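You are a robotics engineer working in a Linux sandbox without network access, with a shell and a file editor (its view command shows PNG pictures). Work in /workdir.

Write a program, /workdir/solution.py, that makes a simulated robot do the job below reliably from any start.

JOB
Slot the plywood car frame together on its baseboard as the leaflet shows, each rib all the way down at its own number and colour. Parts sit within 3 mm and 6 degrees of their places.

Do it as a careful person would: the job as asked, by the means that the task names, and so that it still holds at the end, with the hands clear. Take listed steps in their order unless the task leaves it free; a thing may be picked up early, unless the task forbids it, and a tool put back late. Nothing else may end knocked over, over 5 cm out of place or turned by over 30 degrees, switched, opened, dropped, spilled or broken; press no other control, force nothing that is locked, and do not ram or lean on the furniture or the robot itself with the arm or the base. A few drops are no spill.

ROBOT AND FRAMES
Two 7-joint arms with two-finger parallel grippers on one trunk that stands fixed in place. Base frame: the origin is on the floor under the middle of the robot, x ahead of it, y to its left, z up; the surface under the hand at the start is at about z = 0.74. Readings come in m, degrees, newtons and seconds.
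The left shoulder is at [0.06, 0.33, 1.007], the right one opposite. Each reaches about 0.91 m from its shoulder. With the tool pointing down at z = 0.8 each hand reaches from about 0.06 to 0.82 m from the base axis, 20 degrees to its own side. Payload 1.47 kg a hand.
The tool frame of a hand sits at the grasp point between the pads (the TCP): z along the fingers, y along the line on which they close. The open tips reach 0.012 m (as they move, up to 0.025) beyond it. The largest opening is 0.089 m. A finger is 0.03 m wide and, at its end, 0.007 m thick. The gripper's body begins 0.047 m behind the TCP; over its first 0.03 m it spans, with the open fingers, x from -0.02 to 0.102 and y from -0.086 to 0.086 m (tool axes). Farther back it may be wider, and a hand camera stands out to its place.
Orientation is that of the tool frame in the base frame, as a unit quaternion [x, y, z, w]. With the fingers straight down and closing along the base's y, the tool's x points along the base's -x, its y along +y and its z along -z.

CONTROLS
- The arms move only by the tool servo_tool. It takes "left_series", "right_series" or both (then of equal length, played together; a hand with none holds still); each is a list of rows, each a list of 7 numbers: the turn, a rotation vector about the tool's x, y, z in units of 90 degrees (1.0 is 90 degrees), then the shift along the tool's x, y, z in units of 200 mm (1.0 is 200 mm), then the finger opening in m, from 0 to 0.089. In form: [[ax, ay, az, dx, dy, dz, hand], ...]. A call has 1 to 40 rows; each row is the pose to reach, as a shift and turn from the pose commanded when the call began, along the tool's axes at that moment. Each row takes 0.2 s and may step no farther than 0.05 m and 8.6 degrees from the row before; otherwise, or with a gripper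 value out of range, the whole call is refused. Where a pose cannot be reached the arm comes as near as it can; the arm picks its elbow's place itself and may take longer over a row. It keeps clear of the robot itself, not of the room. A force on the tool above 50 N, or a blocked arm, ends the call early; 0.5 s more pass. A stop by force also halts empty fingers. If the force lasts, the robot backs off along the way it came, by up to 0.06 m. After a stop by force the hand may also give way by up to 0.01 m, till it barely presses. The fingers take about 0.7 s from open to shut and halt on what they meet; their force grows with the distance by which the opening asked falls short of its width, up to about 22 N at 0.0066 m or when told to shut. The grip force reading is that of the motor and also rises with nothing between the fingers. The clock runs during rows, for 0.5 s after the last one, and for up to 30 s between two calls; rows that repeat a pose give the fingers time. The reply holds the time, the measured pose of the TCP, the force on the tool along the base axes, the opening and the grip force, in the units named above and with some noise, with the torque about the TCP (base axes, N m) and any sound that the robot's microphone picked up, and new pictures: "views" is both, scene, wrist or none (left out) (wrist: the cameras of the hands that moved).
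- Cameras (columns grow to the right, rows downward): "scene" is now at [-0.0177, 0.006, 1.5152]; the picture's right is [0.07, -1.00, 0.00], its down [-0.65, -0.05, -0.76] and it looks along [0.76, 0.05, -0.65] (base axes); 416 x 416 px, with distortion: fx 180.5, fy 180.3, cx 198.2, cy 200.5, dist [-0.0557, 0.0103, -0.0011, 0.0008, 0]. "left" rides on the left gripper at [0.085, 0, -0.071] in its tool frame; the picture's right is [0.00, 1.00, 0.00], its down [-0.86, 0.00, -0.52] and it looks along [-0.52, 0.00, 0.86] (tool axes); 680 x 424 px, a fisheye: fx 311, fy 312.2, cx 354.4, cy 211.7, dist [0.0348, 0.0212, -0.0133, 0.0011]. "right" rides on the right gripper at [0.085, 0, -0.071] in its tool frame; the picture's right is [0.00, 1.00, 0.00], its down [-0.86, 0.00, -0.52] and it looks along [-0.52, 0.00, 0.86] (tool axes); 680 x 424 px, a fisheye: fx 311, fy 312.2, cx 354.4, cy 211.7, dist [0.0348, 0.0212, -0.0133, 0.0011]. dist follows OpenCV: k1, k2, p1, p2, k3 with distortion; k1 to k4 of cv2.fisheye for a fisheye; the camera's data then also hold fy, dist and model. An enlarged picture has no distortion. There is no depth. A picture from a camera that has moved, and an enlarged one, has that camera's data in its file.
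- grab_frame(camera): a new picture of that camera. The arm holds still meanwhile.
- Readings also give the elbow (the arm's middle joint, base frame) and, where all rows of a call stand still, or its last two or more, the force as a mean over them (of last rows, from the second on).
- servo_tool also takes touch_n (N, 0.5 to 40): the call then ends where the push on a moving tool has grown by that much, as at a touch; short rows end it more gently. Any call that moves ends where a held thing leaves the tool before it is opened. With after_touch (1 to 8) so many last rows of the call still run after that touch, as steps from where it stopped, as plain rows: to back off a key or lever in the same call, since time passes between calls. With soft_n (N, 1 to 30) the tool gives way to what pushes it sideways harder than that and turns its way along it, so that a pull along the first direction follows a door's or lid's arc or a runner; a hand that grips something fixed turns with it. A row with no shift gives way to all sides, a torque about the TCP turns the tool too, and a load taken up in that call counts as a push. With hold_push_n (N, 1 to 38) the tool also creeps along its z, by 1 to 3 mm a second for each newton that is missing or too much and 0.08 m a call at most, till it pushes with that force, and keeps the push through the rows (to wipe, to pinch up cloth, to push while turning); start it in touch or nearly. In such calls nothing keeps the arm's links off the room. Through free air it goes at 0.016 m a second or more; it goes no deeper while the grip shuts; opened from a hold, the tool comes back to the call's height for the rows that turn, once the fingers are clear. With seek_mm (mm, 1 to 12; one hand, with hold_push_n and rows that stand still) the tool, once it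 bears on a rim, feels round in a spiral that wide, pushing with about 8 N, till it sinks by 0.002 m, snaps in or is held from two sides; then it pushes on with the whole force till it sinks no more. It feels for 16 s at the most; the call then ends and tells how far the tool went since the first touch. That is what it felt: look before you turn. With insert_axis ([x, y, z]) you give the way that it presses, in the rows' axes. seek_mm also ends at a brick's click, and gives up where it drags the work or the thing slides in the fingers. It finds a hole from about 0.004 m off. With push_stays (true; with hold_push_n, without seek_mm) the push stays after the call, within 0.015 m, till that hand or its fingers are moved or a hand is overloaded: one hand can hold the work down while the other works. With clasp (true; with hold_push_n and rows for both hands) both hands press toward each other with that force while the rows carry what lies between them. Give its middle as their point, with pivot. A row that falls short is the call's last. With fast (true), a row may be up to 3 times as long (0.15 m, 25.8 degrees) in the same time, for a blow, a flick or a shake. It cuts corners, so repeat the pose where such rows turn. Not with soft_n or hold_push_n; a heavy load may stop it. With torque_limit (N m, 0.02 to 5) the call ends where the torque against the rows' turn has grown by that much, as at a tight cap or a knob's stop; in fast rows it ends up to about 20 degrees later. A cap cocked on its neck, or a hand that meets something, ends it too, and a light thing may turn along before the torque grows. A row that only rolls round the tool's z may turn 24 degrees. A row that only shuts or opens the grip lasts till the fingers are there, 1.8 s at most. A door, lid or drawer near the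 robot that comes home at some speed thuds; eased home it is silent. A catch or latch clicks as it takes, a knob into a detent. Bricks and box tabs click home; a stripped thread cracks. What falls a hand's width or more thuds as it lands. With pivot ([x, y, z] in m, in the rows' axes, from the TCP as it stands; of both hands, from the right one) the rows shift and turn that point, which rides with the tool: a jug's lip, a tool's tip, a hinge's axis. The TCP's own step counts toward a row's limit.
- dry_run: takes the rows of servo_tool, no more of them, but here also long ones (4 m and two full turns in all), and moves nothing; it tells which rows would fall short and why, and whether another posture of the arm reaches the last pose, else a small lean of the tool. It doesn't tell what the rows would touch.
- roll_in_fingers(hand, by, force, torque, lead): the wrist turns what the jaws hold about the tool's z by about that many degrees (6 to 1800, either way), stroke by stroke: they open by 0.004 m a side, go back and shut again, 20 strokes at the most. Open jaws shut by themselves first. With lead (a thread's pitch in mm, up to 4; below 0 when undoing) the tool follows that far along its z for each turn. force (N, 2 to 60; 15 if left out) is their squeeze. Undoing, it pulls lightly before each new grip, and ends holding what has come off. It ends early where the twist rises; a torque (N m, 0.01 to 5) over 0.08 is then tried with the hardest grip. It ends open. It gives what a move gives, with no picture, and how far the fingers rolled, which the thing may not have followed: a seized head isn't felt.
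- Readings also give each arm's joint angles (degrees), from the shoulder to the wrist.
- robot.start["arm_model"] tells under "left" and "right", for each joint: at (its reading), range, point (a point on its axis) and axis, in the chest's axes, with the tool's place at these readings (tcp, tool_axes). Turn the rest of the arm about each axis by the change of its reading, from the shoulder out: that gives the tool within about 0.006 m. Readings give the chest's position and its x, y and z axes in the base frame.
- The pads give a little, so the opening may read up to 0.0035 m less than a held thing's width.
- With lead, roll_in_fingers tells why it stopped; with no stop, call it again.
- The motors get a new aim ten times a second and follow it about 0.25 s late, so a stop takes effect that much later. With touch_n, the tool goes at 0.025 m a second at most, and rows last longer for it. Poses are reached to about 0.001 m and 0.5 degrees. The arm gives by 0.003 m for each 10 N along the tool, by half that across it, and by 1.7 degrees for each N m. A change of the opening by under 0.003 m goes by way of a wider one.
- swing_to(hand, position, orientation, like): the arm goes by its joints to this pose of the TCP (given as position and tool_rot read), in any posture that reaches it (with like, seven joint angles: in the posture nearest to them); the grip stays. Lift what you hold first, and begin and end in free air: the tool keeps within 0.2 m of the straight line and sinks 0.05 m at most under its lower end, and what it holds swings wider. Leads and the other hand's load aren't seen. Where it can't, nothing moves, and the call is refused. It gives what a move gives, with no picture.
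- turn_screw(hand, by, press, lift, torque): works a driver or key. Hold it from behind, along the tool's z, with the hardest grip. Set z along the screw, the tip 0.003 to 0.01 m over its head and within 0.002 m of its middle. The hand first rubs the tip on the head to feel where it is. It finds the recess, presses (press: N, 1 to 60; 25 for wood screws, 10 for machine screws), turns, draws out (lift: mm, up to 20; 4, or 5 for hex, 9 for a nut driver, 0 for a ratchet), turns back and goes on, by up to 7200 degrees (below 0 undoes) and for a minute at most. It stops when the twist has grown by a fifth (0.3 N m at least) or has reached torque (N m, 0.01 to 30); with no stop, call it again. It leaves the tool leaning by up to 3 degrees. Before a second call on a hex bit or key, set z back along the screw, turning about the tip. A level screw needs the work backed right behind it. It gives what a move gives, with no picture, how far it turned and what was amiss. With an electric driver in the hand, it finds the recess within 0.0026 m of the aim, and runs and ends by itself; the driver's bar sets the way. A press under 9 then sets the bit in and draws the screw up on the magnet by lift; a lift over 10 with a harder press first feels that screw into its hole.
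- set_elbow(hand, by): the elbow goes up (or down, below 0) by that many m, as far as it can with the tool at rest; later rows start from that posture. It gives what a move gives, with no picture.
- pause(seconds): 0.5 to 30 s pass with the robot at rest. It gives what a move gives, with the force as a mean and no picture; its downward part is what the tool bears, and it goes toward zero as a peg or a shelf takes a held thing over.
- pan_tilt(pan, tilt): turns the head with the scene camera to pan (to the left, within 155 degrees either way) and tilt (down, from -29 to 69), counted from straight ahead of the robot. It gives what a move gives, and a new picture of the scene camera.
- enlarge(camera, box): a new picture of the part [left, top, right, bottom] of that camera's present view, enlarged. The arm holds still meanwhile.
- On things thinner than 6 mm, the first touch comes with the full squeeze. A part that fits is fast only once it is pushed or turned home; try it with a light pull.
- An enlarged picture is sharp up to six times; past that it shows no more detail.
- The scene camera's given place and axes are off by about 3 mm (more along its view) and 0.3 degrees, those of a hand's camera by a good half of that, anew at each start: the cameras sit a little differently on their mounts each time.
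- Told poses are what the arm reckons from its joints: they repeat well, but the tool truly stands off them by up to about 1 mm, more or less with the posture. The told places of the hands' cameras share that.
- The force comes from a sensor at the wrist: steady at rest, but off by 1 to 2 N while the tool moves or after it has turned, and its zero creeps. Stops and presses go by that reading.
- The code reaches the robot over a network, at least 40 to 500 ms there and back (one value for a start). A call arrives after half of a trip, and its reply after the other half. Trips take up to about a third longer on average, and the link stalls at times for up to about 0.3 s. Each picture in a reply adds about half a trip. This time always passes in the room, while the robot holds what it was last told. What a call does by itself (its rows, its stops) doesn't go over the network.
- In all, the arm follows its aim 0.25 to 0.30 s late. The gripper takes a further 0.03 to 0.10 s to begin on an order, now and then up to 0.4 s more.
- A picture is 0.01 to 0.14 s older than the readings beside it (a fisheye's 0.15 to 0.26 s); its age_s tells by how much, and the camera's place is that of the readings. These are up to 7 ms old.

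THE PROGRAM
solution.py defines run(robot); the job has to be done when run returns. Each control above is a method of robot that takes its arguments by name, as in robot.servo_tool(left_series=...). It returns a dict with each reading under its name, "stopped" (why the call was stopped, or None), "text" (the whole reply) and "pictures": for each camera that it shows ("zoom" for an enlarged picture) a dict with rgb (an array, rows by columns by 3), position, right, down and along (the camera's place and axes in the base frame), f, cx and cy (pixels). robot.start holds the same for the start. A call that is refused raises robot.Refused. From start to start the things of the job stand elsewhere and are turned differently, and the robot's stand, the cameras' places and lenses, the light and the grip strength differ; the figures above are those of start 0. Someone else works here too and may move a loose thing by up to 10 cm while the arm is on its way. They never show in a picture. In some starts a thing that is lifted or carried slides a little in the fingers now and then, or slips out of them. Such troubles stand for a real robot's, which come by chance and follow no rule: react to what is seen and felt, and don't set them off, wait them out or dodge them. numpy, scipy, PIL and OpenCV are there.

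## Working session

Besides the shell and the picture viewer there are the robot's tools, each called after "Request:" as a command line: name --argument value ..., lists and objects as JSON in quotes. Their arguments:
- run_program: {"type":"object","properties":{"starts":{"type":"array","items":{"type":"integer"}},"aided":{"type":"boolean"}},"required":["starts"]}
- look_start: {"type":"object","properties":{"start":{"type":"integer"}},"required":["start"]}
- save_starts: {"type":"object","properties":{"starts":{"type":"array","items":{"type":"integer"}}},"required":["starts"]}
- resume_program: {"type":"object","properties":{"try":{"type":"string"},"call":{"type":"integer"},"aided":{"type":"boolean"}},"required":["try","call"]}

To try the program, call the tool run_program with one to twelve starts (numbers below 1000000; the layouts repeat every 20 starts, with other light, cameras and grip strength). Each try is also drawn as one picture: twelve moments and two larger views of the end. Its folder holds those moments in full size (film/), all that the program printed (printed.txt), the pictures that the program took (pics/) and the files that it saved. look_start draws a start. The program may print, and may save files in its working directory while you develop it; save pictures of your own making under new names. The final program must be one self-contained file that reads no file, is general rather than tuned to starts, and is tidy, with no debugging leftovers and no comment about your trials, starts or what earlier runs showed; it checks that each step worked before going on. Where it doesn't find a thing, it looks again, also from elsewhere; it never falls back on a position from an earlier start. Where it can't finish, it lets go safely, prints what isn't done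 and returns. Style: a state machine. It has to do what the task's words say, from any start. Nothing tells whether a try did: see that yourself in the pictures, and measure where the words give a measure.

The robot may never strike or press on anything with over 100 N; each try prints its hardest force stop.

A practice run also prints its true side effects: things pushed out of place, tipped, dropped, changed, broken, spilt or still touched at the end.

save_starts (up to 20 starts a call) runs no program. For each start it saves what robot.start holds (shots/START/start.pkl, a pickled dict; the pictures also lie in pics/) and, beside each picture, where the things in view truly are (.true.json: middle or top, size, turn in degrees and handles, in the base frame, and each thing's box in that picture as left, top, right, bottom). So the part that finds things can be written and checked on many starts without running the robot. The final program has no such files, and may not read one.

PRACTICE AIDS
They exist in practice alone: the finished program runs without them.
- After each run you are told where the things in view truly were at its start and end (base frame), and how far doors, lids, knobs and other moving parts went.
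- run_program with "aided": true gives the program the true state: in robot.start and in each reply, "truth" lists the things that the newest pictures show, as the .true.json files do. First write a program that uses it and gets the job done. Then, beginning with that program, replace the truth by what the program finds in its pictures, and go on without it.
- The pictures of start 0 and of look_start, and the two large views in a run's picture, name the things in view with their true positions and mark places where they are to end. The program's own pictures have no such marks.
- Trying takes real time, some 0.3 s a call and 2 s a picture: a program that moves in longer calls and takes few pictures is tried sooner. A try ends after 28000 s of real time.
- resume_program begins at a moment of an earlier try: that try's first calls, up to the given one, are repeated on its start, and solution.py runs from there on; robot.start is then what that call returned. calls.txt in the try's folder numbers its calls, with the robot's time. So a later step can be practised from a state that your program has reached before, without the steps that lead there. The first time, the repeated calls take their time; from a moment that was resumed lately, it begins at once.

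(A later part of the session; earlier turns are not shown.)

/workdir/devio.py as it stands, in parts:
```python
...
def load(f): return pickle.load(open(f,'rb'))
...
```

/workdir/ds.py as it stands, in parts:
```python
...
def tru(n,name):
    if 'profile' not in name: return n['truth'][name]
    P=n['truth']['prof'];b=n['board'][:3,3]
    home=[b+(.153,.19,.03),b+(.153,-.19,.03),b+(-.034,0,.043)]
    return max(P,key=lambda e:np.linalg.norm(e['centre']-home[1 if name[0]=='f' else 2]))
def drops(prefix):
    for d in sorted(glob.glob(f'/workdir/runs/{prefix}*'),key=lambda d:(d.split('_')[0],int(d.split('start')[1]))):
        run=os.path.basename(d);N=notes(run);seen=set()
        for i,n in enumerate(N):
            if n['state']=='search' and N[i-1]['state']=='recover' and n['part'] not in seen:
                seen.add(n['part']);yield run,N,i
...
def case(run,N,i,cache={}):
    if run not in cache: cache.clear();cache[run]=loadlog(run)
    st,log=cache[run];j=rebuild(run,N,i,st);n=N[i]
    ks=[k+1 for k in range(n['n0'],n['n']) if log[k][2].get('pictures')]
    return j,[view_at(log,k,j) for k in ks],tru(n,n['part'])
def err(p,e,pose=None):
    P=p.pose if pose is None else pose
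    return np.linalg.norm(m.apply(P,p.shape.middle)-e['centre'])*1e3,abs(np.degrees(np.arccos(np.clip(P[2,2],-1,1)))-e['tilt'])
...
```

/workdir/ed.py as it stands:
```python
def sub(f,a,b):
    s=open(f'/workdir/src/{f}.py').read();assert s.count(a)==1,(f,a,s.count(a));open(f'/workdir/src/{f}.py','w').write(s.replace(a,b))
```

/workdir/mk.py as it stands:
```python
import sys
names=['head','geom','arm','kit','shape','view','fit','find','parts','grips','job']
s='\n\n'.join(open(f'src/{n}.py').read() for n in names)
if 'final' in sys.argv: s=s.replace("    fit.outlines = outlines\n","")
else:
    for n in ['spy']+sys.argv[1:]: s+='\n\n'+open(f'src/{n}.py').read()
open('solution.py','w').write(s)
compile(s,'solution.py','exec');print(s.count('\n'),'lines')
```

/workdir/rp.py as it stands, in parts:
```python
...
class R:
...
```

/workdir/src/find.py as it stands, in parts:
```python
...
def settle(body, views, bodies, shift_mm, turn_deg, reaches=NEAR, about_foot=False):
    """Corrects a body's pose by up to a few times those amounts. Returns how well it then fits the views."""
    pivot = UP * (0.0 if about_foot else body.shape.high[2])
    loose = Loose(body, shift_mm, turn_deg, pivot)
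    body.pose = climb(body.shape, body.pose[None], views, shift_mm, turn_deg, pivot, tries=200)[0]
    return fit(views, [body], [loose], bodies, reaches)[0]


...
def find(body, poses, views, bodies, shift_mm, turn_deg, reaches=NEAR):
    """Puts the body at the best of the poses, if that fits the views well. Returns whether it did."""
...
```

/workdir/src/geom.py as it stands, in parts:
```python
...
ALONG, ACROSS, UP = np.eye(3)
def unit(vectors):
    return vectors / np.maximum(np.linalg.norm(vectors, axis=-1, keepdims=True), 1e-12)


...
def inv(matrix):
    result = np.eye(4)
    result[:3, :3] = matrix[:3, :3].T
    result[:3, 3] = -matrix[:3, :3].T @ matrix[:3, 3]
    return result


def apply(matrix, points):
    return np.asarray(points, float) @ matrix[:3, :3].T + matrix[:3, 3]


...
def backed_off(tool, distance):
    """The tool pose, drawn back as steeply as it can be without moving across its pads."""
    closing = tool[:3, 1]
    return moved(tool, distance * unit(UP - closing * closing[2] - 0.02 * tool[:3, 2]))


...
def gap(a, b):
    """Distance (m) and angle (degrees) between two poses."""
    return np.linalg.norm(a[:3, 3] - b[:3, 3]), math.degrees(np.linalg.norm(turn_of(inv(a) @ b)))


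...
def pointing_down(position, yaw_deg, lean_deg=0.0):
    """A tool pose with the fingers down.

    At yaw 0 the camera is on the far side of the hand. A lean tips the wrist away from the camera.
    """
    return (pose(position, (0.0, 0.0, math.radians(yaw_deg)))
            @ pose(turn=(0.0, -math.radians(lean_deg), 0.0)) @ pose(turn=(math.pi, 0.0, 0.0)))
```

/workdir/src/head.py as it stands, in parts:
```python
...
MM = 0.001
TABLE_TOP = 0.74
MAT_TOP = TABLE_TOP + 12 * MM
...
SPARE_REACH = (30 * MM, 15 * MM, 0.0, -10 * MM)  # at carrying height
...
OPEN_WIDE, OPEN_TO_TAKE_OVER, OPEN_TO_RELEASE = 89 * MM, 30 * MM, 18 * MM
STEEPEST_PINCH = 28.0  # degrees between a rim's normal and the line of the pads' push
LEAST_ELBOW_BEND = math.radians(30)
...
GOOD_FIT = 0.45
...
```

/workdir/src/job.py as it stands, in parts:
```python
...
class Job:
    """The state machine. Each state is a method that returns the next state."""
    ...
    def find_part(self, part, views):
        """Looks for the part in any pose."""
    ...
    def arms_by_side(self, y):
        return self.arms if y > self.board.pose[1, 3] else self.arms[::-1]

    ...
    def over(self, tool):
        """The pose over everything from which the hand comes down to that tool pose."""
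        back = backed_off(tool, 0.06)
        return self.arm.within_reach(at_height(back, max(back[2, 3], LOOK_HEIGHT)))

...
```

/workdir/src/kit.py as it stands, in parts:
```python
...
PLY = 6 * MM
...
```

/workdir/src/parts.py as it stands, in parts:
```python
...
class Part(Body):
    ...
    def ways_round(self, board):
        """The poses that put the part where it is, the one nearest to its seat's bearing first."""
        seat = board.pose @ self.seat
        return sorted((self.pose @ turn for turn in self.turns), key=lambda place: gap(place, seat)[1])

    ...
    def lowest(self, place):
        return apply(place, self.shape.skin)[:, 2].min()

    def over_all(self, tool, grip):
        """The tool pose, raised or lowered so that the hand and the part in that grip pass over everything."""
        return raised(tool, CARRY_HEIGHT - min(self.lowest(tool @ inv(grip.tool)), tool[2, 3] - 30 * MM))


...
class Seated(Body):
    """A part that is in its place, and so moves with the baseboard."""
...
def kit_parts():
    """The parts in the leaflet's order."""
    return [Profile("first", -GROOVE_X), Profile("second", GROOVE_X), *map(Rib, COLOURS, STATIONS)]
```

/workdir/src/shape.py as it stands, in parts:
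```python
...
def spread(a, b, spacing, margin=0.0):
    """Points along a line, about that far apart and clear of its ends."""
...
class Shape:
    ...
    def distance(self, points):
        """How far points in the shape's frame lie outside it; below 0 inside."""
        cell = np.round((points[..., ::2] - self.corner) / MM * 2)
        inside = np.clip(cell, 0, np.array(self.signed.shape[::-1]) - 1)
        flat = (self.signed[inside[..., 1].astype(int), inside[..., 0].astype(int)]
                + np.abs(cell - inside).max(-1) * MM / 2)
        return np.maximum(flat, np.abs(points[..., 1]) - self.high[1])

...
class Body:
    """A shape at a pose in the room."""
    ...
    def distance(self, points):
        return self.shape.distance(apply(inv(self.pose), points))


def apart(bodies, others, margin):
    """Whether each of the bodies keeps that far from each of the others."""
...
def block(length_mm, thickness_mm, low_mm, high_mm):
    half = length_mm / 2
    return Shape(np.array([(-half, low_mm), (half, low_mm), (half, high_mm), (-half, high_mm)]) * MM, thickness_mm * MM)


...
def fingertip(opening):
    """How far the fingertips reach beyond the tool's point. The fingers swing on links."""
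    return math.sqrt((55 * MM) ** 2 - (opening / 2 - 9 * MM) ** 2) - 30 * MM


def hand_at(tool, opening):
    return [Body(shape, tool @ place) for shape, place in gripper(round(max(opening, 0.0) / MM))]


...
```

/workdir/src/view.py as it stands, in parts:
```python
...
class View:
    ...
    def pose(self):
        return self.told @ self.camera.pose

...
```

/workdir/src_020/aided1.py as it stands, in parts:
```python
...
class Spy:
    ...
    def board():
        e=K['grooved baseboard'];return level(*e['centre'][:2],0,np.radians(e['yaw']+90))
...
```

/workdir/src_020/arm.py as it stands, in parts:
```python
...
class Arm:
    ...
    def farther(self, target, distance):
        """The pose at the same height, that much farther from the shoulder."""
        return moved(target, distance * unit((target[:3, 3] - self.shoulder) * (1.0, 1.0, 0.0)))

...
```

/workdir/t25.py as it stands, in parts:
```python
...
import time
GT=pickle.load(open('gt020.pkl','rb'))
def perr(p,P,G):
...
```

```bash
cd /workdir && cat rs.py | head -40; cat t21.py; cat lg.py sp.py; head -30 runs/020_start9/calls.txt; grep -n "gre" runs/020_start0/dev.txt | head -40
```

```text
"""Rebuilds the job's state at an align/verify step from a log without replaying the vision."""
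from rp import *
import re
def state(run,k,name):
    st,log=loadlog(run);r=R.__new__(R);r.start=st;j=m.Job(r)
    cams=[[np.array(x.split(),float) for x in re.findall(r'\[(.*?)\]',l)] for l in open(f'/workdir/runs/{run}/dev.txt') if l.startswith('   cam')]
    for c,(p,t,w) in zip((j.arms[0].camera,j.arms[1].camera,j.head_camera),cams): c.pose=m.pose(p*1e-3,np.radians(t));c.white=w
    T={}
    for _,_,x in log[:k]:
        for e in x.get('truth',[]): T[e['name']]=e
    j.board.pose=m.level(*T['grooved baseboard']['centre'][:2],.772)
    while not j.todo[0].name.startswith(name):
        p=j.todo.pop(0);j.done.append(m.Seated(p,j.board))
    e=T[name+' taped rib'];j.part.pose=m.level(*e['centre'][:2],e['centre'][2]-j.part.shape.middle[2])
    return j,log,e
"""planner on synthetic landings"""
from rp import *
import time,sv
def scene(n,name):
    st=pickle.load(open(f'/workdir/shots/{n}/start.pkl','rb'));r=R.__new__(R);r.start=st;j=m.Job(r);T=sv.truth(n)
    bx,by=T['blue'][:2,3]-(.035,.245);j.board.pose=m.level(bx,by,.772)
    for p in j.todo:p.pose=T[p.name.split()[0]]
    j.holders=[m.Body(m.block(*m.HOLDER_MM),p.pose@m.pose(m.ALONG*x)) for p in j.todo for x in p.holders]
    while not j.todo[0].name.startswith(name): j.done.append(m.Seated(j.todo.pop(0),j.board))
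    j.take_turn=lambda a:(setattr(j,'arm',a),a)[1]
    return j,bx,by
def flat(p,x,y,z,yaw,face=1):
    return m.pose((x,y,z+.003),m.UP*np.radians(yaw))@m.pose(turn=m.ALONG*face*np.pi/2)@m.pose(-p.shape.middle)
def show(j,tag):
    t=time.time()
    try:
        a=j.plan_grasp();g=j.grip;s=f'{a.side[0]} w={g.width*1e3:.0f} at={m.f1(g.tool[:3,3]*1e3)} y={m.f1(g.tool[:3,1])}'
        if j.relay: r=j.relay;s+=f' take={m.f1(r.grip.tool[:3,3]*1e3)} lean={np.degrees(np.arccos(-r.grip.tool[2,2])):.0f} zs={m.f1((r.meeting@g.tool)[:3,2])}{m.f1((r.meeting@r.turn@r.grip.tool)[:3,2])} turn={m.gap(j.part.pose,r.meeting)[1]:.0f}'
    except m.Stuck as e: s='STUCK'
    print(tag,s.replace('.0 ',' ').replace('.0]',']'),f'{time.time()-t:.0f}s',flush=True)
if __name__=='__main__':
  for name in sys.argv[2:]:
    for yaw,face in((0,1),(0,-1),(70,1)):
        j,bx,by=scene(int(sys.argv[1]),name);p=j.part;s=np.sign(p.pose[1,3]-by)
        p.pose=flat(p,bx-.1 if name not in('first','second') else bx+.03,by+s*.3,.752,yaw,face) if name not in('first','second') else flat(p,bx+.15,by+s*.2,.764,90+yaw/7,face)
        show(j,f'{name} {yaw} {face}')
"""log lines: run name from to"""
import gzip,pickle,sys,numpy as np
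st,log=pickle.load(gzip.open(f'runs/{sys.argv[1]}/log.pkl.gz'));nm=sys.argv[2].split(',')
for k in range(int(sys.argv[3]),min(int(sys.argv[4]),len(log))+1):
    n,kw,r=log[k-1];h='left' if 'left_series' in kw or kw.get('hand')=='left' else 'right' if 'right_series' in kw or kw.get('hand')=='right' else None
    s=f'{k} {n[:5]} '
    if h: s+=f"{r['clock']} {h[0]} n{len(kw.get(h+'_series',[]))} p{np.round(np.array(r[h+'_position'])*1e3).astype(int).tolist()} F{r[h+'_wrist_force']} w{r[h+'_grip_width']*1e3:.1f} g{r[h+'_grasp_force']} "+(r['stopped'] or '')[8:60]+' '.join(l[:60] for l in r['text'].split('\n') if 'sound' in l.lower() or 'thud' in l)
    s+=' '.join(f"{e['name'][:3]}{[round(x*1e3) for x in e['centre']]} y{e.get('yaw')} t{e.get('tilt')}" for e in r.get('truth',[]) if any(x in e['name'] for x in nm) and (not h or k%1==0))
    if len(s)>14: print(s)
"""sheet of logged pictures: run:call,call,..."""
from rp import *
ims=[]
for a in sys.argv[1:]:
    run,ks=a.split(':');st,log=loadlog(run)
    for k in map(int,ks.split(',')):
        k=min(i for i in range(k-1,len(log)) if log[i][2].get('pictures'));im=list(log[k][2]['pictures'].values())[0]['rgb'][...,::-1].copy()
        cv2.putText(im,f'{run[-2:]}:{k+1}',(5,20),0,.7,(0,255,255),2);ims.append(im)
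sheet(ims,'v/a.png',min(3,len(ims)),620)
1 5.0 s swing_to
2 5.9 s servo_tool
3 9.6 s swing_to
4 10.6 s servo_tool
5 14.1 s swing_to
6 15.1 s servo_tool
7 16.2 s pause
8 16.4 s grab_frame
9 18.9 s servo_tool
10 20.1 s pause
11 20.3 s grab_frame
12 23.9 s swing_to
13 24.8 s servo_tool
14 26.0 s pause
15 26.2 s grab_frame
16 28.2 s servo_tool
17 29.4 s pause
18 29.6 s grab_frame
19 31.7 s servo_tool
20 35.3 s swing_to
21 36.2 s servo_tool
22 37.4 s pause
23 37.6 s grab_frame
24 40.0 s servo_tool
25 41.2 s pause
26 41.4 s grab_frame
27 45.0 s swing_to
28 46.0 s servo_tool
29 47.2 s pause
30 47.4 s grab_frame
7:   green rib [-0.2 1.2 -0.2 -0.1 0.1]
60:205-213 337s locate>grasp green l sh[0.78] part[-0.8 1.5 0.5 -0.2 0.2]
61:213-216 344s grasp>lift green l sh[] w=0.006/0.0060 at=0 up=-5.0 lean=0
63:219-221 352s recover>search green l sh[]
64:221-234 366s search>locate green l sh[0.8, 0.32, 0.36, 0.23, 0.8, 0.51] part[-1.2 0.9 -1.6 -0.3 0.0]
65:234-241 380s locate>grasp green l sh[0.83] part[-0.8 1.1 -1.1 -0.2 0.1]
66:241-243 386s grasp>EXC green l sh[] w=0.0149/0.0060 at=0 up=-4.0 lean=0
67:Trouble: the hand met something on its way to the green rib.
68:243-246 390s recover>search green l sh[]
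69:246-259 405s search>locate green l sh[0.84, 0.84, 0.84, 0.84, 0.84, 0.84] part[-0.8 1.3 -1.0 -0.3 0.5]
70:259-266 419s locate>grasp green l sh[0.79] part[-0.9 1.6 -1.4 -0.2 0.4]
71:266-267 424s grasp>EXC green l sh[] w=0.0149/0.0060 at=0 up=0.0 lean=0
72:Trouble: the hand met something on its way to the green rib.
73:267-270 427s recover>search green l sh[]
74:270-283 442s search>locate green l sh[0.83, 0.83, 0.82, 0.83, 0.83, 0.83] part[-0.7 1.5 0.0 -0.3 -0.2]
75:283-290 455s locate>grasp green l sh[0.79] part[-0.7 1.3 0.3 -0.2 -0.1]
76:290-292 461s grasp>EXC green l sh[] w=0.0144/0.0060 at=0 up=-1.0 lean=0
77:Trouble: the hand met something on its way to the green rib.
78:292-295 465s recover>search green l sh[]
79:295-308 480s search>locate green l sh[0.81, 0.82, 0.81, 0.81, 0.81, 0.82] part[-0.8 1.6 -0.2 -0.3 -0.2]
80:308-315 494s locate>grasp green l sh[0.8] part[-0.9 1.8 -0.3 -0.2 -0.2]
81:315-317 499s grasp>EXC green l sh[] w=0.0144/0.0060 at=0 up=0.0 lean=0
82:Trouble: the hand met something on its way to the green rib.
83:317-320 503s recover>search green l sh[]
84:320-333 518s search>locate green l sh[0.82, 0.82, 0.82, 0.82, 0.82, 0.82] part[-0.8 1.6 -0.4 -0.3 -0.1]
85:333-333 518s locate>EXC green l sh[] part[-0.8 1.6 -0.4 -0.3 -0.1]
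86:SKIP green rib: too many tries have failed
135:RESULT fir red Xred:not found ora Xora:get at t Xyel:get at t gre Xgre:many trie tea Xtea:an get at pur Xbla:n get at
```

```bash
cd /workdir && python lg.py 020_start0 green,black 238 270; python sp.py 020_start0:238,241,253
```

```text
238 grab_ gre[648, 449, 794] y0.0 t25 bla[635, 436, 784] y0.0 t8
239 servo 378.9 l n3 p[647, 408, 917] F[0.3, 0.2, -0.1] w14.9 g0.1 gre[648, 449, 794] y0.0 t25 bla[635, 436, 784] y0.0 t8
240 pause gre[648, 449, 794] y0.0 t25 bla[635, 436, 784] y0.0 t8
241 grab_ gre[648, 449, 794] y0.0 t25 bla[635, 436, 784] y0.0 t8
242 servo 381.3 l n1 p[647, 408, 917] F[0.4, 0.1, -0.2] w14.9 g0.0 gre[648, 449, 794] y0.0 t25 bla[635, 436, 784] y0.0 t8
243 servo 385.8 l n19 p[648, 428, 842] F[-1.2, 0.0, 2.4] w14.9 g0.0 in row 19 (left hand): the force on the tool changedgre[648, 451, 793] y0.0 t28 bla[635, 437, 784] y0.0 t7
244 servo 386.7 l n1 p[646, 428, 841] F[-0.2, 0.1, 1.7] w14.9 g0.1 gre[648, 452, 793] y0.0 t27 bla[635, 437, 784] y0.0 t7
245 servo 388.1 l n1 p[647, 428, 841] F[-0.2, 0.0, 1.3] w17.6 g0.1 gre[648, 451, 793] y0.0 t28 bla[635, 437, 784] y0.0 t8
246 servo 389.8 l n5 p[647, 411, 917] F[-0.1, 0.5, 0.3] w18.0 g0.0 gre[648, 451, 793] y0.0 t28 bla[635, 437, 784] y0.0 t8
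247 servo 391.7 l n5 p[627, 540, 971] F[0.2, -0.3, -0.1] w18.0 g0.0 gre[648, 451, 793] y0.0 t28 bla[635, 437, 784] y0.0 t8
248 pause gre[648, 451, 793] y0.0 t28 bla[635, 437, 784] y0.0 t8
249 grab_ gre[648, 451, 793] y0.0 t28 bla[635, 437, 784] y0.0 t8
250 servo 394.8 l n5 p[626, 399, 971] F[-0.4, 0.6, 0.0] w18.0 g0.1 gre[648, 451, 793] y0.0 t28 bla[635, 437, 784] y0.0 t8
251 pause gre[648, 451, 793] y0.0 t28 bla[635, 437, 784] y0.0 t8
252 grab_ gre[648, 451, 793] y0.0 t28 bla[635, 437, 784] y0.0 t8
253 swing 398.9 l n0 p[677, 469, 972] F[-0.4, 0.0, 0.2] w18.0 g0.0 gre[648, 451, 793] y0.0 t28 bla[635, 437, 784] y0.0 t8
254 servo 399.8 l n1 p[677, 469, 972] F[-0.7, -0.1, 0.1] w18.0 g0.1 gre[648, 451, 793] y0.0 t28 bla[635, 437, 784] y0.0 t8
255 pause gre[648, 451, 793] y0.0 t28 bla[635, 437, 784] y0.0 t8
256 grab_ gre[648, 451, 793] y0.0 t28 bla[635, 437, 784] y0.0 t8
257 servo 403.5 l n7 p[627, 489, 972] F[-0.6, 0.4, 0.5] w18.0 g0.0 gre[648, 451, 793] y0.0 t28 bla[635, 437, 784] y0.0 t8
258 pause gre[648, 451, 793] y0.0 t28 bla[635, 437, 784] y0.0 t8
259 grab_ gre[648, 451, 793] y0.0 t28 bla[635, 437, 784] y0.0 t8
260 swing 413.5 l n0 p[647, 333, 972] F[-0.1, 0.2, 0.4] w18.0 g0.0 gre[648, 451, 793] y0.0 t28 bla[635, 437, 784] y0.0 t8
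261 servo 414.8 l n3 p[646, 334, 917] F[-0.4, 0.4, 0.2] w14.9 g0.0 gre[648, 451, 793] y0.0 t28 bla[635, 437, 784] y0.0 t8
262 pause gre[648, 451, 793] y0.0 t28 bla[635, 437, 784] y0.0 t8
263 grab_ gre[648, 451, 793] y0.0 t28 bla[635, 437, 784] y0.0 t8
264 servo 417.5 l n3 p[647, 403, 917] F[-0.1, 0.1, 0.4] w14.9 g0.1 gre[648, 451, 793] y0.0 t28 bla[635, 437, 784] y0.0 t8
265 pause gre[648, 451, 793] y0.0 t28 bla[635, 437, 784] y0.0 t8
266 grab_ gre[648, 451, 793] y0.0 t28 bla[635, 437, 784] y0.0 t8
267 servo 423.5 l n19 p[648, 426, 842] F[-0.6, -0.1, 1.8] w14.9 g0.0 in row 19 (left hand): the force on the tool changedgre[648, 451, 792] y0.0 t29 bla[635, 437, 784] y0.0 t8
268 servo 424.4 l n1 p[648, 426, 842] F[-0.5, 0.1, 2.6] w14.9 g0.0 gre[648, 451, 792] y0.0 t29 bla[635, 436, 784] y0.0 t8
269 servo 425.3 l n1 p[648, 426, 841] F[-0.3, 0.0, 2.5] w17.6 g0.1 gre[648, 451, 792] y0.0 t29 bla[635, 436, 784] y0.0 t9
270 servo 427.0 l n5 p[648, 406, 917] F[0.0, 0.4, -0.1] w17.6 g0.1 gre[648, 451, 792] y0.0 t29 bla[635, 437, 784] y0.0 t8
```

View /workdir/v/a.png

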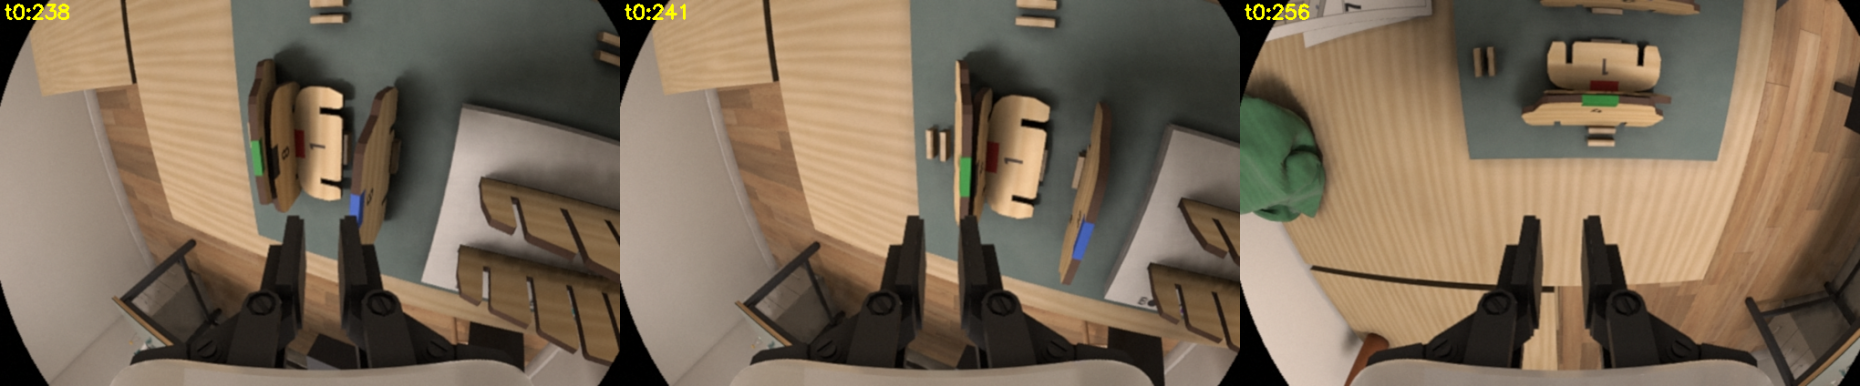

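```bash
cd /workdir && cat > src/grips.py <<'E'
# ---------------------------------------------------------------- choosing a grip

class Grip:
    """A way to hold a part.

    tool is the tool's pose in the part's frame, width the part's width between the pads and depth how far the
    fingers reach over it. entry is the tool's pose when the fingers begin to close from the opening.
    """

    def __init__(self, tool, width, depth):
        self.tool = self.entry = tool
        self.width, self.depth = width, depth
        self.opening = min(8 * MM + 1.16 * width, OPEN_WIDE)

    def scooping(self, angle):
        """This grip, entered with the tool tipped about the part's edge, so that one finger gets under that edge."""
        if not angle:
            return self
        grip, side = copy.copy(self), np.sign(angle)
        edge = pose((0.0, side * PLY / 2, fingertip(PLY) - self.depth))
        grip.opening = (PLY + self.depth * abs(math.sin(angle))) / math.cos(angle) + 8 * MM
        grip.entry = (self.tool @ edge @ pose(turn=-angle * ALONG) @ inv(edge)
                      @ pose(ACROSS * side * (PLY / 2 + SCOOP_GAP - grip.opening / 2)))
        return grip


def face_grips(shape, bearing_deg, offset, yaw_deg, lean_deg=0.0):
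    """Grips on the faces, the deepest first, from that side of the shape (0 is its crown) and off its middle."""
    frame = pose(shape.middle, ACROSS * math.radians(bearing_deg))
    skin = apply(inv(frame), shape.skin)
    top = skin[np.abs(skin[:, 0] - offset) < (13 * MM if bearing_deg else 8 * MM), 2]
    if not len(top):
        return []
    return [Grip(frame @ pointing_down((offset, 0.0, top.max() + fingertip(PLY) - depth), yaw_deg, lean_deg), PLY, depth)
            for depth in np.arange(29.5, 5.0, -1.0) * MM]


def pinches(shape):
    """The places where the pads can clamp a shape by its rim, the surest first: (middle, way across, width)."""
    facets = [(spread(a, b, MM), normal) for a, b, _, normal in shape.sides()]
    points = np.vstack([points for points, _ in facets])
    normals = np.vstack([np.tile(normal, (len(points), 1)) for points, normal in facets])
    found = []
    for angle, shift in product(np.radians(np.arange(-90, 90, 5)), np.arange(-0.12, 0.12, 4 * MM)):
        way, side = pose(turn=ACROSS * angle)[:3, :3].T[[2, 0]]
        under = np.abs((points - shape.middle) @ side - shift) < 16 * MM
        heights = (points[under] - shape.middle) @ way
        if not under.any() or np.ptp(heights) > OPEN_WIDE - 8 * MM:
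            continue
        high, low = heights > heights.max() - 0.4 * MM, heights < heights.min() + 0.4 * MM
        lines = unit(points[under][high, None] - points[under][low])
        square = np.minimum((lines * normals[under][high, None]).sum(2), -(lines * normals[under][low]).sum(2))
        slant = math.degrees(math.acos(min(square.max(), 1.0)))
        if slant < STEEPEST_PINCH:
            middle = shape.middle + side * shift + way * (heights.max() + heights.min()) / 2
            found.append((slant + 200 * abs(shift) + 500 * np.ptp(heights), middle, way, np.ptp(heights)))
    return [pinch[1:] for pinch in sorted(found, key=lambda pinch: pinch[0])]


def rim_grips(shape, up):
    """Grips across the rim of a shape that lies on a face. Each is a list, the deepest first."""
    down = -ACROSS * np.sign(up[1])
    for (middle, way, width), sense in product(pinches(shape), (1, -1)):
        tool = pose(middle)
        tool[:3, :3] = np.column_stack([np.cross(sense * way, down), sense * way, down])
        yield [Grip(tool @ pose(UP * (depth - PLY / 2 - fingertip(width))), width, depth)
               for depth in np.arange(14, 4, -1) * MM]


# How a part goes from one hand to the other: its pose in mid-air, the arm that takes it, that arm's grip,
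# and the turn from the part's frame to the frame in which that grip is given.
Relay = namedtuple("Relay", "meeting taker grip turn")

# How a part is taken: by which arm, from which pose, in which grip, and the relay if it has to change hands.
Plan = namedtuple("Plan", "arm place grip relay")


class Planner:
    """Finds out how a part can get from where it is to its seat."""

    def __init__(self, job):
        self.part, self.board, self.mid_air, self.failed = job.part, job.board, job.mid_air, job.failed
        self.arms, self.clear_area = job.arms_by_side(self.part.pose[1, 3]), job.clear_area
        self.obstacles = [body for body in job.bodies if body is not self.part] + job.holders
        self.seat = self.board.pose @ self.part.seat

    def plan(self):
        """The surest way to take the part, or None."""
        for scoop, depth in SURE_TO_DOUBTFUL:
            plan = (self.direct(scoop, depth) if scoop is not None else None) or self.relayed(self.takes(
                self.part.pose, scoop, depth))
            if plan:
                return plan
        return None

    def direct(self, scoop, depth):
        """A plan in which one hand takes the part by its crown and seats it, or None."""
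        for place, arm in product(self.part.ways_round(self.board), self.arms):
            for grip in self.crown_grips(arm, range(-30, 51, 5), depth, place, scoop):
                return Plan(arm, place, grip, None)
        return None

    def relayed(self, grips):
        """A plan in which one hand takes the part in one of the grips and passes it on, or None."""
        place = self.part.pose
        for given in grips:
            hand = hand_at(given.tool, given.opening)
            for giver, taker in (self.arms, self.arms[::-1]):
                if not self.reaches(giver, place @ given.entry, given, 0.0):
                    continue
                for taken, turn in product(self.takeovers[taker], self.part.turns):
                    if apart(hand, hand_at(turn @ taken.tool, OPEN_TO_TAKE_OVER), 6 * MM):
                        meeting = self.meeting(giver, given.tool, taker, turn @ taken.tool)
                        if meeting is not None:
                            return Plan(giver, place, given, Relay(meeting, taker, taken, turn))
        return None

    @cached_property
    def takeovers(self):
        return {arm: list(self.crown_grips(arm, range(-20, 41, 10), 9 * MM)) for arm in self.arms}

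    def crown_grips(self, arm, leans, depth, place=None, scoop=0):
        """The grips on the crown in which the arm can seat the part, and take it from the place if one is given.

        The most central and upright come first.
        """
        yaw = 0 if self.seat[:3, 0] @ (self.seat[:3, 3] - arm.shoulder) > 0 else 180
        choices = product(np.array([0, 12, -12, 24, -24, 32, -32]) * MM, leans, SPARE_REACH)
        grips = {}
        for offset, lean, spare in sorted(choices, key=lambda c: abs(c[1]) + (2 * abs(c[0]) - 0.8 * c[2]) / MM):
            if (offset, lean) not in grips:
                grips[offset, lean] = self.deepest(
                    face_grips(self.part.shape, 0, offset, yaw, lean), depth, place, scoop, seated=True)
            grip = grips[offset, lean]
            if (grip is not None and self.reaches(arm, self.seat @ grip.tool, grip, spare)
                    and (place is None or self.reaches(arm, place @ grip.entry, grip, spare))):
                grips[offset, lean] = None
                yield grip

    def takes(self, place, scoop, depth):
        """The grips that have room with the part at that place: on its faces, or with no scoop given, on its rim."""
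        shape, up = self.part.shape, place[2, :3]
        if scoop is None:
            choices = rim_grips(shape, up) if abs(up[1]) > 0.7 else ()
        else:
            sides = product(range(-165, 181, 15), np.array([0, 15, -15, 30, -30, 45, -45, 55, -55]) * MM, (0, 180))
            choices = sorted(filter(None, (face_grips(shape, *side) for side in sides)), key=lambda grips: (
                200 * np.linalg.norm(grips[0].tool[:3, 3] - shape.middle) + 10 * up @ grips[0].tool[:3, 2]))
        return filter(None, (self.deepest(grips, depth, place, scoop or 0) for grips in choices))

    def deepest(self, grips, depth, place, scoop, seated=False):
        """The first of the grips that has room at the place and in the seat, if the one of that depth has."""
        def usable(grip):
            return ((place is None or self.can_enter(place, grip))
                    and (not seated or self.has_room(self.seat @ grip.tool, Grip(grip.tool, PLY, 0).opening + 2 * MM)))

        grips = [grip for grip in grips if depth <= grip.depth and (not scoop or grip.depth < DEEPEST_SCOOP)]
        if grips and scoop:
            angle = math.copysign(math.radians(scoop), -(place @ grips[0].tool)[2, 1])
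            grips = [grip.scooping(angle) for grip in grips]
        return next(filter(usable, grips)) if grips and usable(grips[-1]) else None

    def can_enter(self, place, grip):
        """Whether the hand has room to come to the part at that place and to close, in a way not tried in vain."""
        tool = place @ grip.entry
        floor = MAT_TOP if grip.width == PLY else max(TABLE_TOP, min(MAT_TOP, self.part.lowest(place))) - 0.6 * MM
        if tool[2, 2] > -math.cos(math.radians(MOST_TILT)) or any(
                np.less(gap(tool, tried), (20 * MM, 20)).all() for tried in self.failed):
            return False
        hand = hand_at(tool, grip.opening)
        closed = hand_at(tool, grip.width) if grip.entry is grip.tool else []
        return (min(body.skin[:, 2].min() for body in hand + closed) > floor
                and apart(hand, [Body(self.part.shape, place)], 1.2 * MM)
                and all(self.has_room(backed_off(tool, back * MM), grip.opening) for back in (0, 20, 45)))

    def has_room(self, tool, opening):
        wrist = tool[:2, 3] - 0.25 * tool[:2, 2]
        return (np.all((self.clear_area[0] < wrist) & (wrist < self.clear_area[1]))
                and apart(hand_at(tool, opening), self.obstacles, 2 * MM))

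    def reaches(self, arm, tool, grip, spare):
        return arm.reaches(tool, arm.farther(self.part.over_all(tool, grip), spare))

    def meeting(self, giver, given, taker, taken):
        """A pose of the part in mid-air that both tools reach, each from its own side, or None."""
        across = unit(taken[:3, 2] - given[:3, 2]) * giver.outward
        up = -taken[:3, 2] - given[:3, 2] + 0.01 * given[:3, 0]
        along = unit(np.cross(across, up))
        square = np.eye(4)
        square[:3, :3] = along, across, np.cross(along, across)
        square = square @ pose(-(given[:3, 3] + taken[:3, 3]) / 2)
        for yaw, pitch in product(np.radians([0, 25, -25, 50, -50]), np.radians([0, -25, 25])):
            place = pose(self.mid_air, UP * yaw) @ pose(turn=ACROSS * pitch) @ square
            if all(arm.reaches(place @ tool, backed_off(place @ tool, 0.1))
                   for arm, tool in ((giver, given), (taker, taken))):
                return place
        return None
E
python - <<'E'
from ed import sub
sub('head','LEAST_ELBOW_BEND','''MOST_TILT = 55.0  # degrees of the tool from upright, near the table
SCOOP_GAP, DEEPEST_SCOOP = 2 * MM, 16 * MM
# Ways to take a part: the angle between the pads and the faces (None for a grip on the rim), and the least depth.
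SURE_TO_DOUBTFUL = ((0, 8 * MM), (15, 10 * MM), (30, 9 * MM), (40, 7 * MM), (None, 0.0), (50, 5 * MM))
LEAST_ELBOW_BEND''')
sub('job','''        part = self.part
        obstacles = [body for body in self.bodies if body is not part] + self.holders
        planner, arms = Planner(part, self.board, obstacles, self.mid_air), self.arms_by_side(part.pose[1, 3])
        plan = planner.direct(arms) or planner.relayed(arms)
''','''        part, plan = self.part, Planner(self).plan()
''')
sub('job','''        self.holding = False
        self.tries = 0''','''        self.holding = False
        self.failed = []  # tool poses at which the part in work could not be taken
        self.tries = 0''')
sub('job','''    def levelled_board(self):''','''    @property
    def clear_area(self):
        """The corners of the area in which the wrist may be."""
        return self.board.pose[:2, 3] - (0.4, 0.58), self.board.pose[:2, 3] + (0.19, 0.58)

    def levelled_board(self):''')
sub('job','''    def measure_frame(self, views):''','''    def measure_neighbours(self, views):
        """Corrects the parts that wait near the part in work, which it may have tipped or knocked over."""
        for other in self.todo[1:]:
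            if other.pose is not None and other.distance(self.part.skin).min() < 0.06:
                expected = other.pose
                if settle(other, views, self.bodies, (1.5, 1.5, 0.5), (5, 0.5, 1), about_foot=True) < GOOD_FIT:
                    other.pose = expected
                    self.find_part(other, views)

    def measure_frame(self, views):''')
E
python mk.py && cat > t27.py <<'E'
from ds import *
import time
GT=pickle.load(open('gt020.pkl','rb'))
part=int(sys.argv[1]);OUT={}
for k,(run,N,i) in enumerate(drops('020')):
    if (int(run[9:])>=6)!=part: continue
    j,views,e=case(run,N,i);p=j.part;G=GT[run,i][1]
    order=[q.name for q in m.kit_parts()]
    j.todo=[q for q in j.todo if order.index(q.name)>=order.index(p.name)];p.pose=G
    j.measure_neighbours(views)
    bad=[(q.name[:3],np.round(err(q,tru(N[i],q.name)),1).tolist()) for q in j.todo[1:] if q.pose is not None and q.distance(p.skin).min()<.06 and (np.array(err(q,tru(N[i],q.name)))>(2.5,2)).any()]
    if bad: print(run,p.name,bad)
    OUT[run,i]=dict(todo=[(q.name,q.pose) for q in j.todo],board=j.board.pose,done=[(q.part.name,q.on_board) for q in j.done],holders=[h.pose for h in j.holders],tilt=e['tilt'],n0=N[i]['n0'])
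pickle.dump(OUT,open(f'scenes{part}.pkl','wb'))
E
(OMP_NUM_THREADS=1 timeout 560 python t27.py 0 > v/o0.txt 2>&1 & OMP_NUM_THREADS=1 timeout 560 python t27.py 1 > v/o1.txt 2>&1; wait); cat v/o0.txt v/o1.txt
```

```text
1759 lines
020_start0 first side profile [('red', [1.1, 2.1])]
020_start6 green rib [('bla', [5.0, 6.8])]
```

```bash
cd /workdir && python - <<'E'
from ed import sub
sub('job','''                expected = other.pose
                if settle(other, views, self.bodies, (1.5, 1.5, 0.5), (5, 0.5, 1), about_foot=True) < GOOD_FIT:
                    other.pose = expected
                    self.find_part(other, views)
''','''                poses = [other.pose @ pose(turn=ALONG * math.radians(tip)) for tip in (0, 4, -4, 8, -8)]
                if not find(other, poses, views, self.bodies, (1, 0.7, 0.3), (1, 0.3, 0.5)):
                    self.find_part(other, views)
''')
E
python mk.py; (OMP_NUM_THREADS=1 timeout 560 python t27.py 0 > v/o0.txt 2>&1 & OMP_NUM_THREADS=1 timeout 560 python t27.py 1 > v/o1.txt 2>&1; wait); cat v/o0.txt v/o1.txt
cat > t28.py <<'E'
from ds import *
import time
S={}
for k in (0,1): S.update(pickle.load(open(f'/workdir/scenes{k}.pkl','rb')))
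def scene(run,s,cache={}):
    if run not in cache: cache[run]=pickle.load(open(f'/workdir/shots/{int(run[9:])%20}/start.pkl','rb'))
    r=R.__new__(R);r.start=cache[run];j=m.Job(r);P={p.name:p for p in j.todo};j.board.pose=s['board'];j.todo=[]
    for n,q in s['todo']: P[n].pose=q;j.todo.append(P[n])
    for n,q in s['done']: j.done.append(m.Seated(P[n],j.board));j.done[-1].on_board=q
    j.holders=[m.Body(m.block(*m.HOLDER_MM),p) for p in s['holders']];return j
def desc(j,pl):
    if pl is None: return 'NONE'
    g=pl.grip;T=pl.place@g.entry
    s=f"{pl.arm.side[0]} w{g.width*1e3:.0f} d{g.depth*1e3:.0f} sc{m.gap(g.tool,g.entry)[1]:.0f} at{np.round(g.tool[[0,2],3]*1e3).astype(int).tolist()} z{np.round(T[:3,2],1).tolist()}"
    if pl.relay: r=pl.relay;s+=f" RELAY {np.degrees(np.arccos(g.tool[:3,2]@(r.turn@r.grip.tool)[:3,2])):.0f}"
    return s
if __name__=='__main__':
  for k,((run,i),s) in enumerate(S.items()):
    if k%2!=int(sys.argv[1]): continue
    j=scene(run,s);t=time.time();pl=m.Planner(j).plan()
    if pl is None or pl.relay or s['tilt']>10 or pl.grip.entry is not pl.grip.tool: print(run[9:],j.part.name[:3],'t',s['tilt'],desc(j,pl),'%.0fs'%(time.time()-t),flush=True)
E
```

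```text
1758 lines
020_start0 first side profile [('red', [1.2, 3.0])]
020_start10 first side profile [('red', [0.7, 4.1])]
```

```bash
cd /workdir && (OMP_NUM_THREADS=1 timeout 560 python t28.py 0 > v/o0.txt 2>&1 & OMP_NUM_THREADS=1 timeout 560 python t28.py 1 > v/o1.txt 2>&1; wait); cat v/o0.txt v/o1.txt | sort -n
```

```text
0 fir t 34 l w6 d30 sc0 at[0, 94] z[0.6, -0.0, -0.8] 0s
0 gre t 25 l w6 d12 sc0 at[0, 101] z[0.0, 0.4, -0.9] 0s
0 ora t 9 NONE 4s
0 red t 90 l w6 d10 sc40 at[-69, 24] z[0.8, 0.0, -0.6] RELAY 90 3s
0 tea t 51 l w6 d22 sc0 at[63, 72] z[-0.2, -0.8, -0.6] RELAY 45 1s
1 ora t 21 NONE 4s
1 red t 59 NONE 4s
1 tea t 51 l w6 d30 sc0 at[42, 88] z[-0.3, -0.7, -0.6] RELAY 55 1s
2 tea t 75 l w6 d16 sc30 at[-45, 101] z[0.6, 0.5, -0.7] RELAY 55 2s
2 yel t 74 l w6 d12 sc30 at[-66, 70] z[0.8, 0.3, -0.6] RELAY 60 2s
3 bla t 90 l w6 d10 sc40 at[-30, -15] z[-0.1, -0.8, -0.7] RELAY 170 3s
3 ora t 8 l w6 d16 sc0 at[-40, 64] z[0.4, 0.0, -0.9] RELAY 35 2s
3 red t 90 l w6 d8 sc40 at[-70, 24] z[0.8, -0.0, -0.6] RELAY 90 3s
3 tea t 47 l w6 d30 sc0 at[42, 88] z[-0.3, -0.7, -0.7] RELAY 55 1s
5 blu t 90 l w6 d8 sc40 at[-84, 15] z[0.8, -0.0, -0.6] RELAY 70 3s
5 gre t 106 l w6 d8 sc40 at[-64, -19] z[0.5, 0.3, -0.8] RELAY 135 3s
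5 red t 90 l w6 d8 sc40 at[-58, -14] z[0.5, -0.6, -0.6] RELAY 135 3s
5 sec t 69 r w6 d8 sc40 at[12, 113] z[0.4, 0.3, -0.8] 2s
5 tea t 90 l w6 d16 sc40 at[-65, 68] z[0.8, -0.1, -0.7] RELAY 50 4s
5 yel t 101 l w6 d8 sc40 at[-81, 33] z[0.8, 0.1, -0.6] RELAY 90 3s
6 gre t 25 l w6 d14 sc0 at[0, 100] z[-0.0, 0.4, -0.9] 0s
6 pur t 64 r w6 d16 sc30 at[43, 81] z[-0.3, -0.5, -0.8] RELAY 35 2s
6 tea t 64 r w6 d16 sc30 at[45, 101] z[-0.1, -0.5, -0.8] RELAY 35 2s
8 gre t 16 l w6 d14 sc50 at[-59, 82] z[0.5, -0.6, -0.7] RELAY 55 4s
8 ora t 32 NONE 4s
8 tea t 11 r w6 d30 sc0 at[0, 91] z[0.0, -0.2, -1.0] 0s
9 bla t 90 l w6 d8 sc40 at[30, -16] z[-0.2, 0.8, -0.6] RELAY 170 3s
9 gre t 100 l w30 d14 sc0 at[-57, -7] z[0.0, -0.2, -1.0] RELAY 90 3s
9 ora t 0 NONE 4s
9 red t 0 l w6 d30 sc0 at[50, 36] z[-0.3, 0.0, -1.0] RELAY 25 3s
9 tea t 37 r w6 d30 sc0 at[0, 91] z[-0.1, 0.6, -0.8] 0s
10 bla t 99 l w6 d16 sc30 at[-15, -9] z[-0.1, -0.8, -0.6] RELAY 180 2s
10 blu t 101 l w32 d14 sc0 at[-60, -6] z[0.2, 0.0, -1.0] RELAY 90 3s
10 fir t 49 l w6 d30 sc0 at[0, 94] z[0.8, -0.0, -0.7] 0s
10 gre t 17 l w6 d8 sc0 at[-12, 105] z[0.3, 0.2, -0.9] 0s
10 red t 90 l w6 d10 sc40 at[-69, 24] z[0.8, -0.0, -0.6] RELAY 90 3s
11 tea t 43 r w6 d16 sc0 at[55, 88] z[-0.0, -0.7, -0.7] RELAY 20 1s
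```

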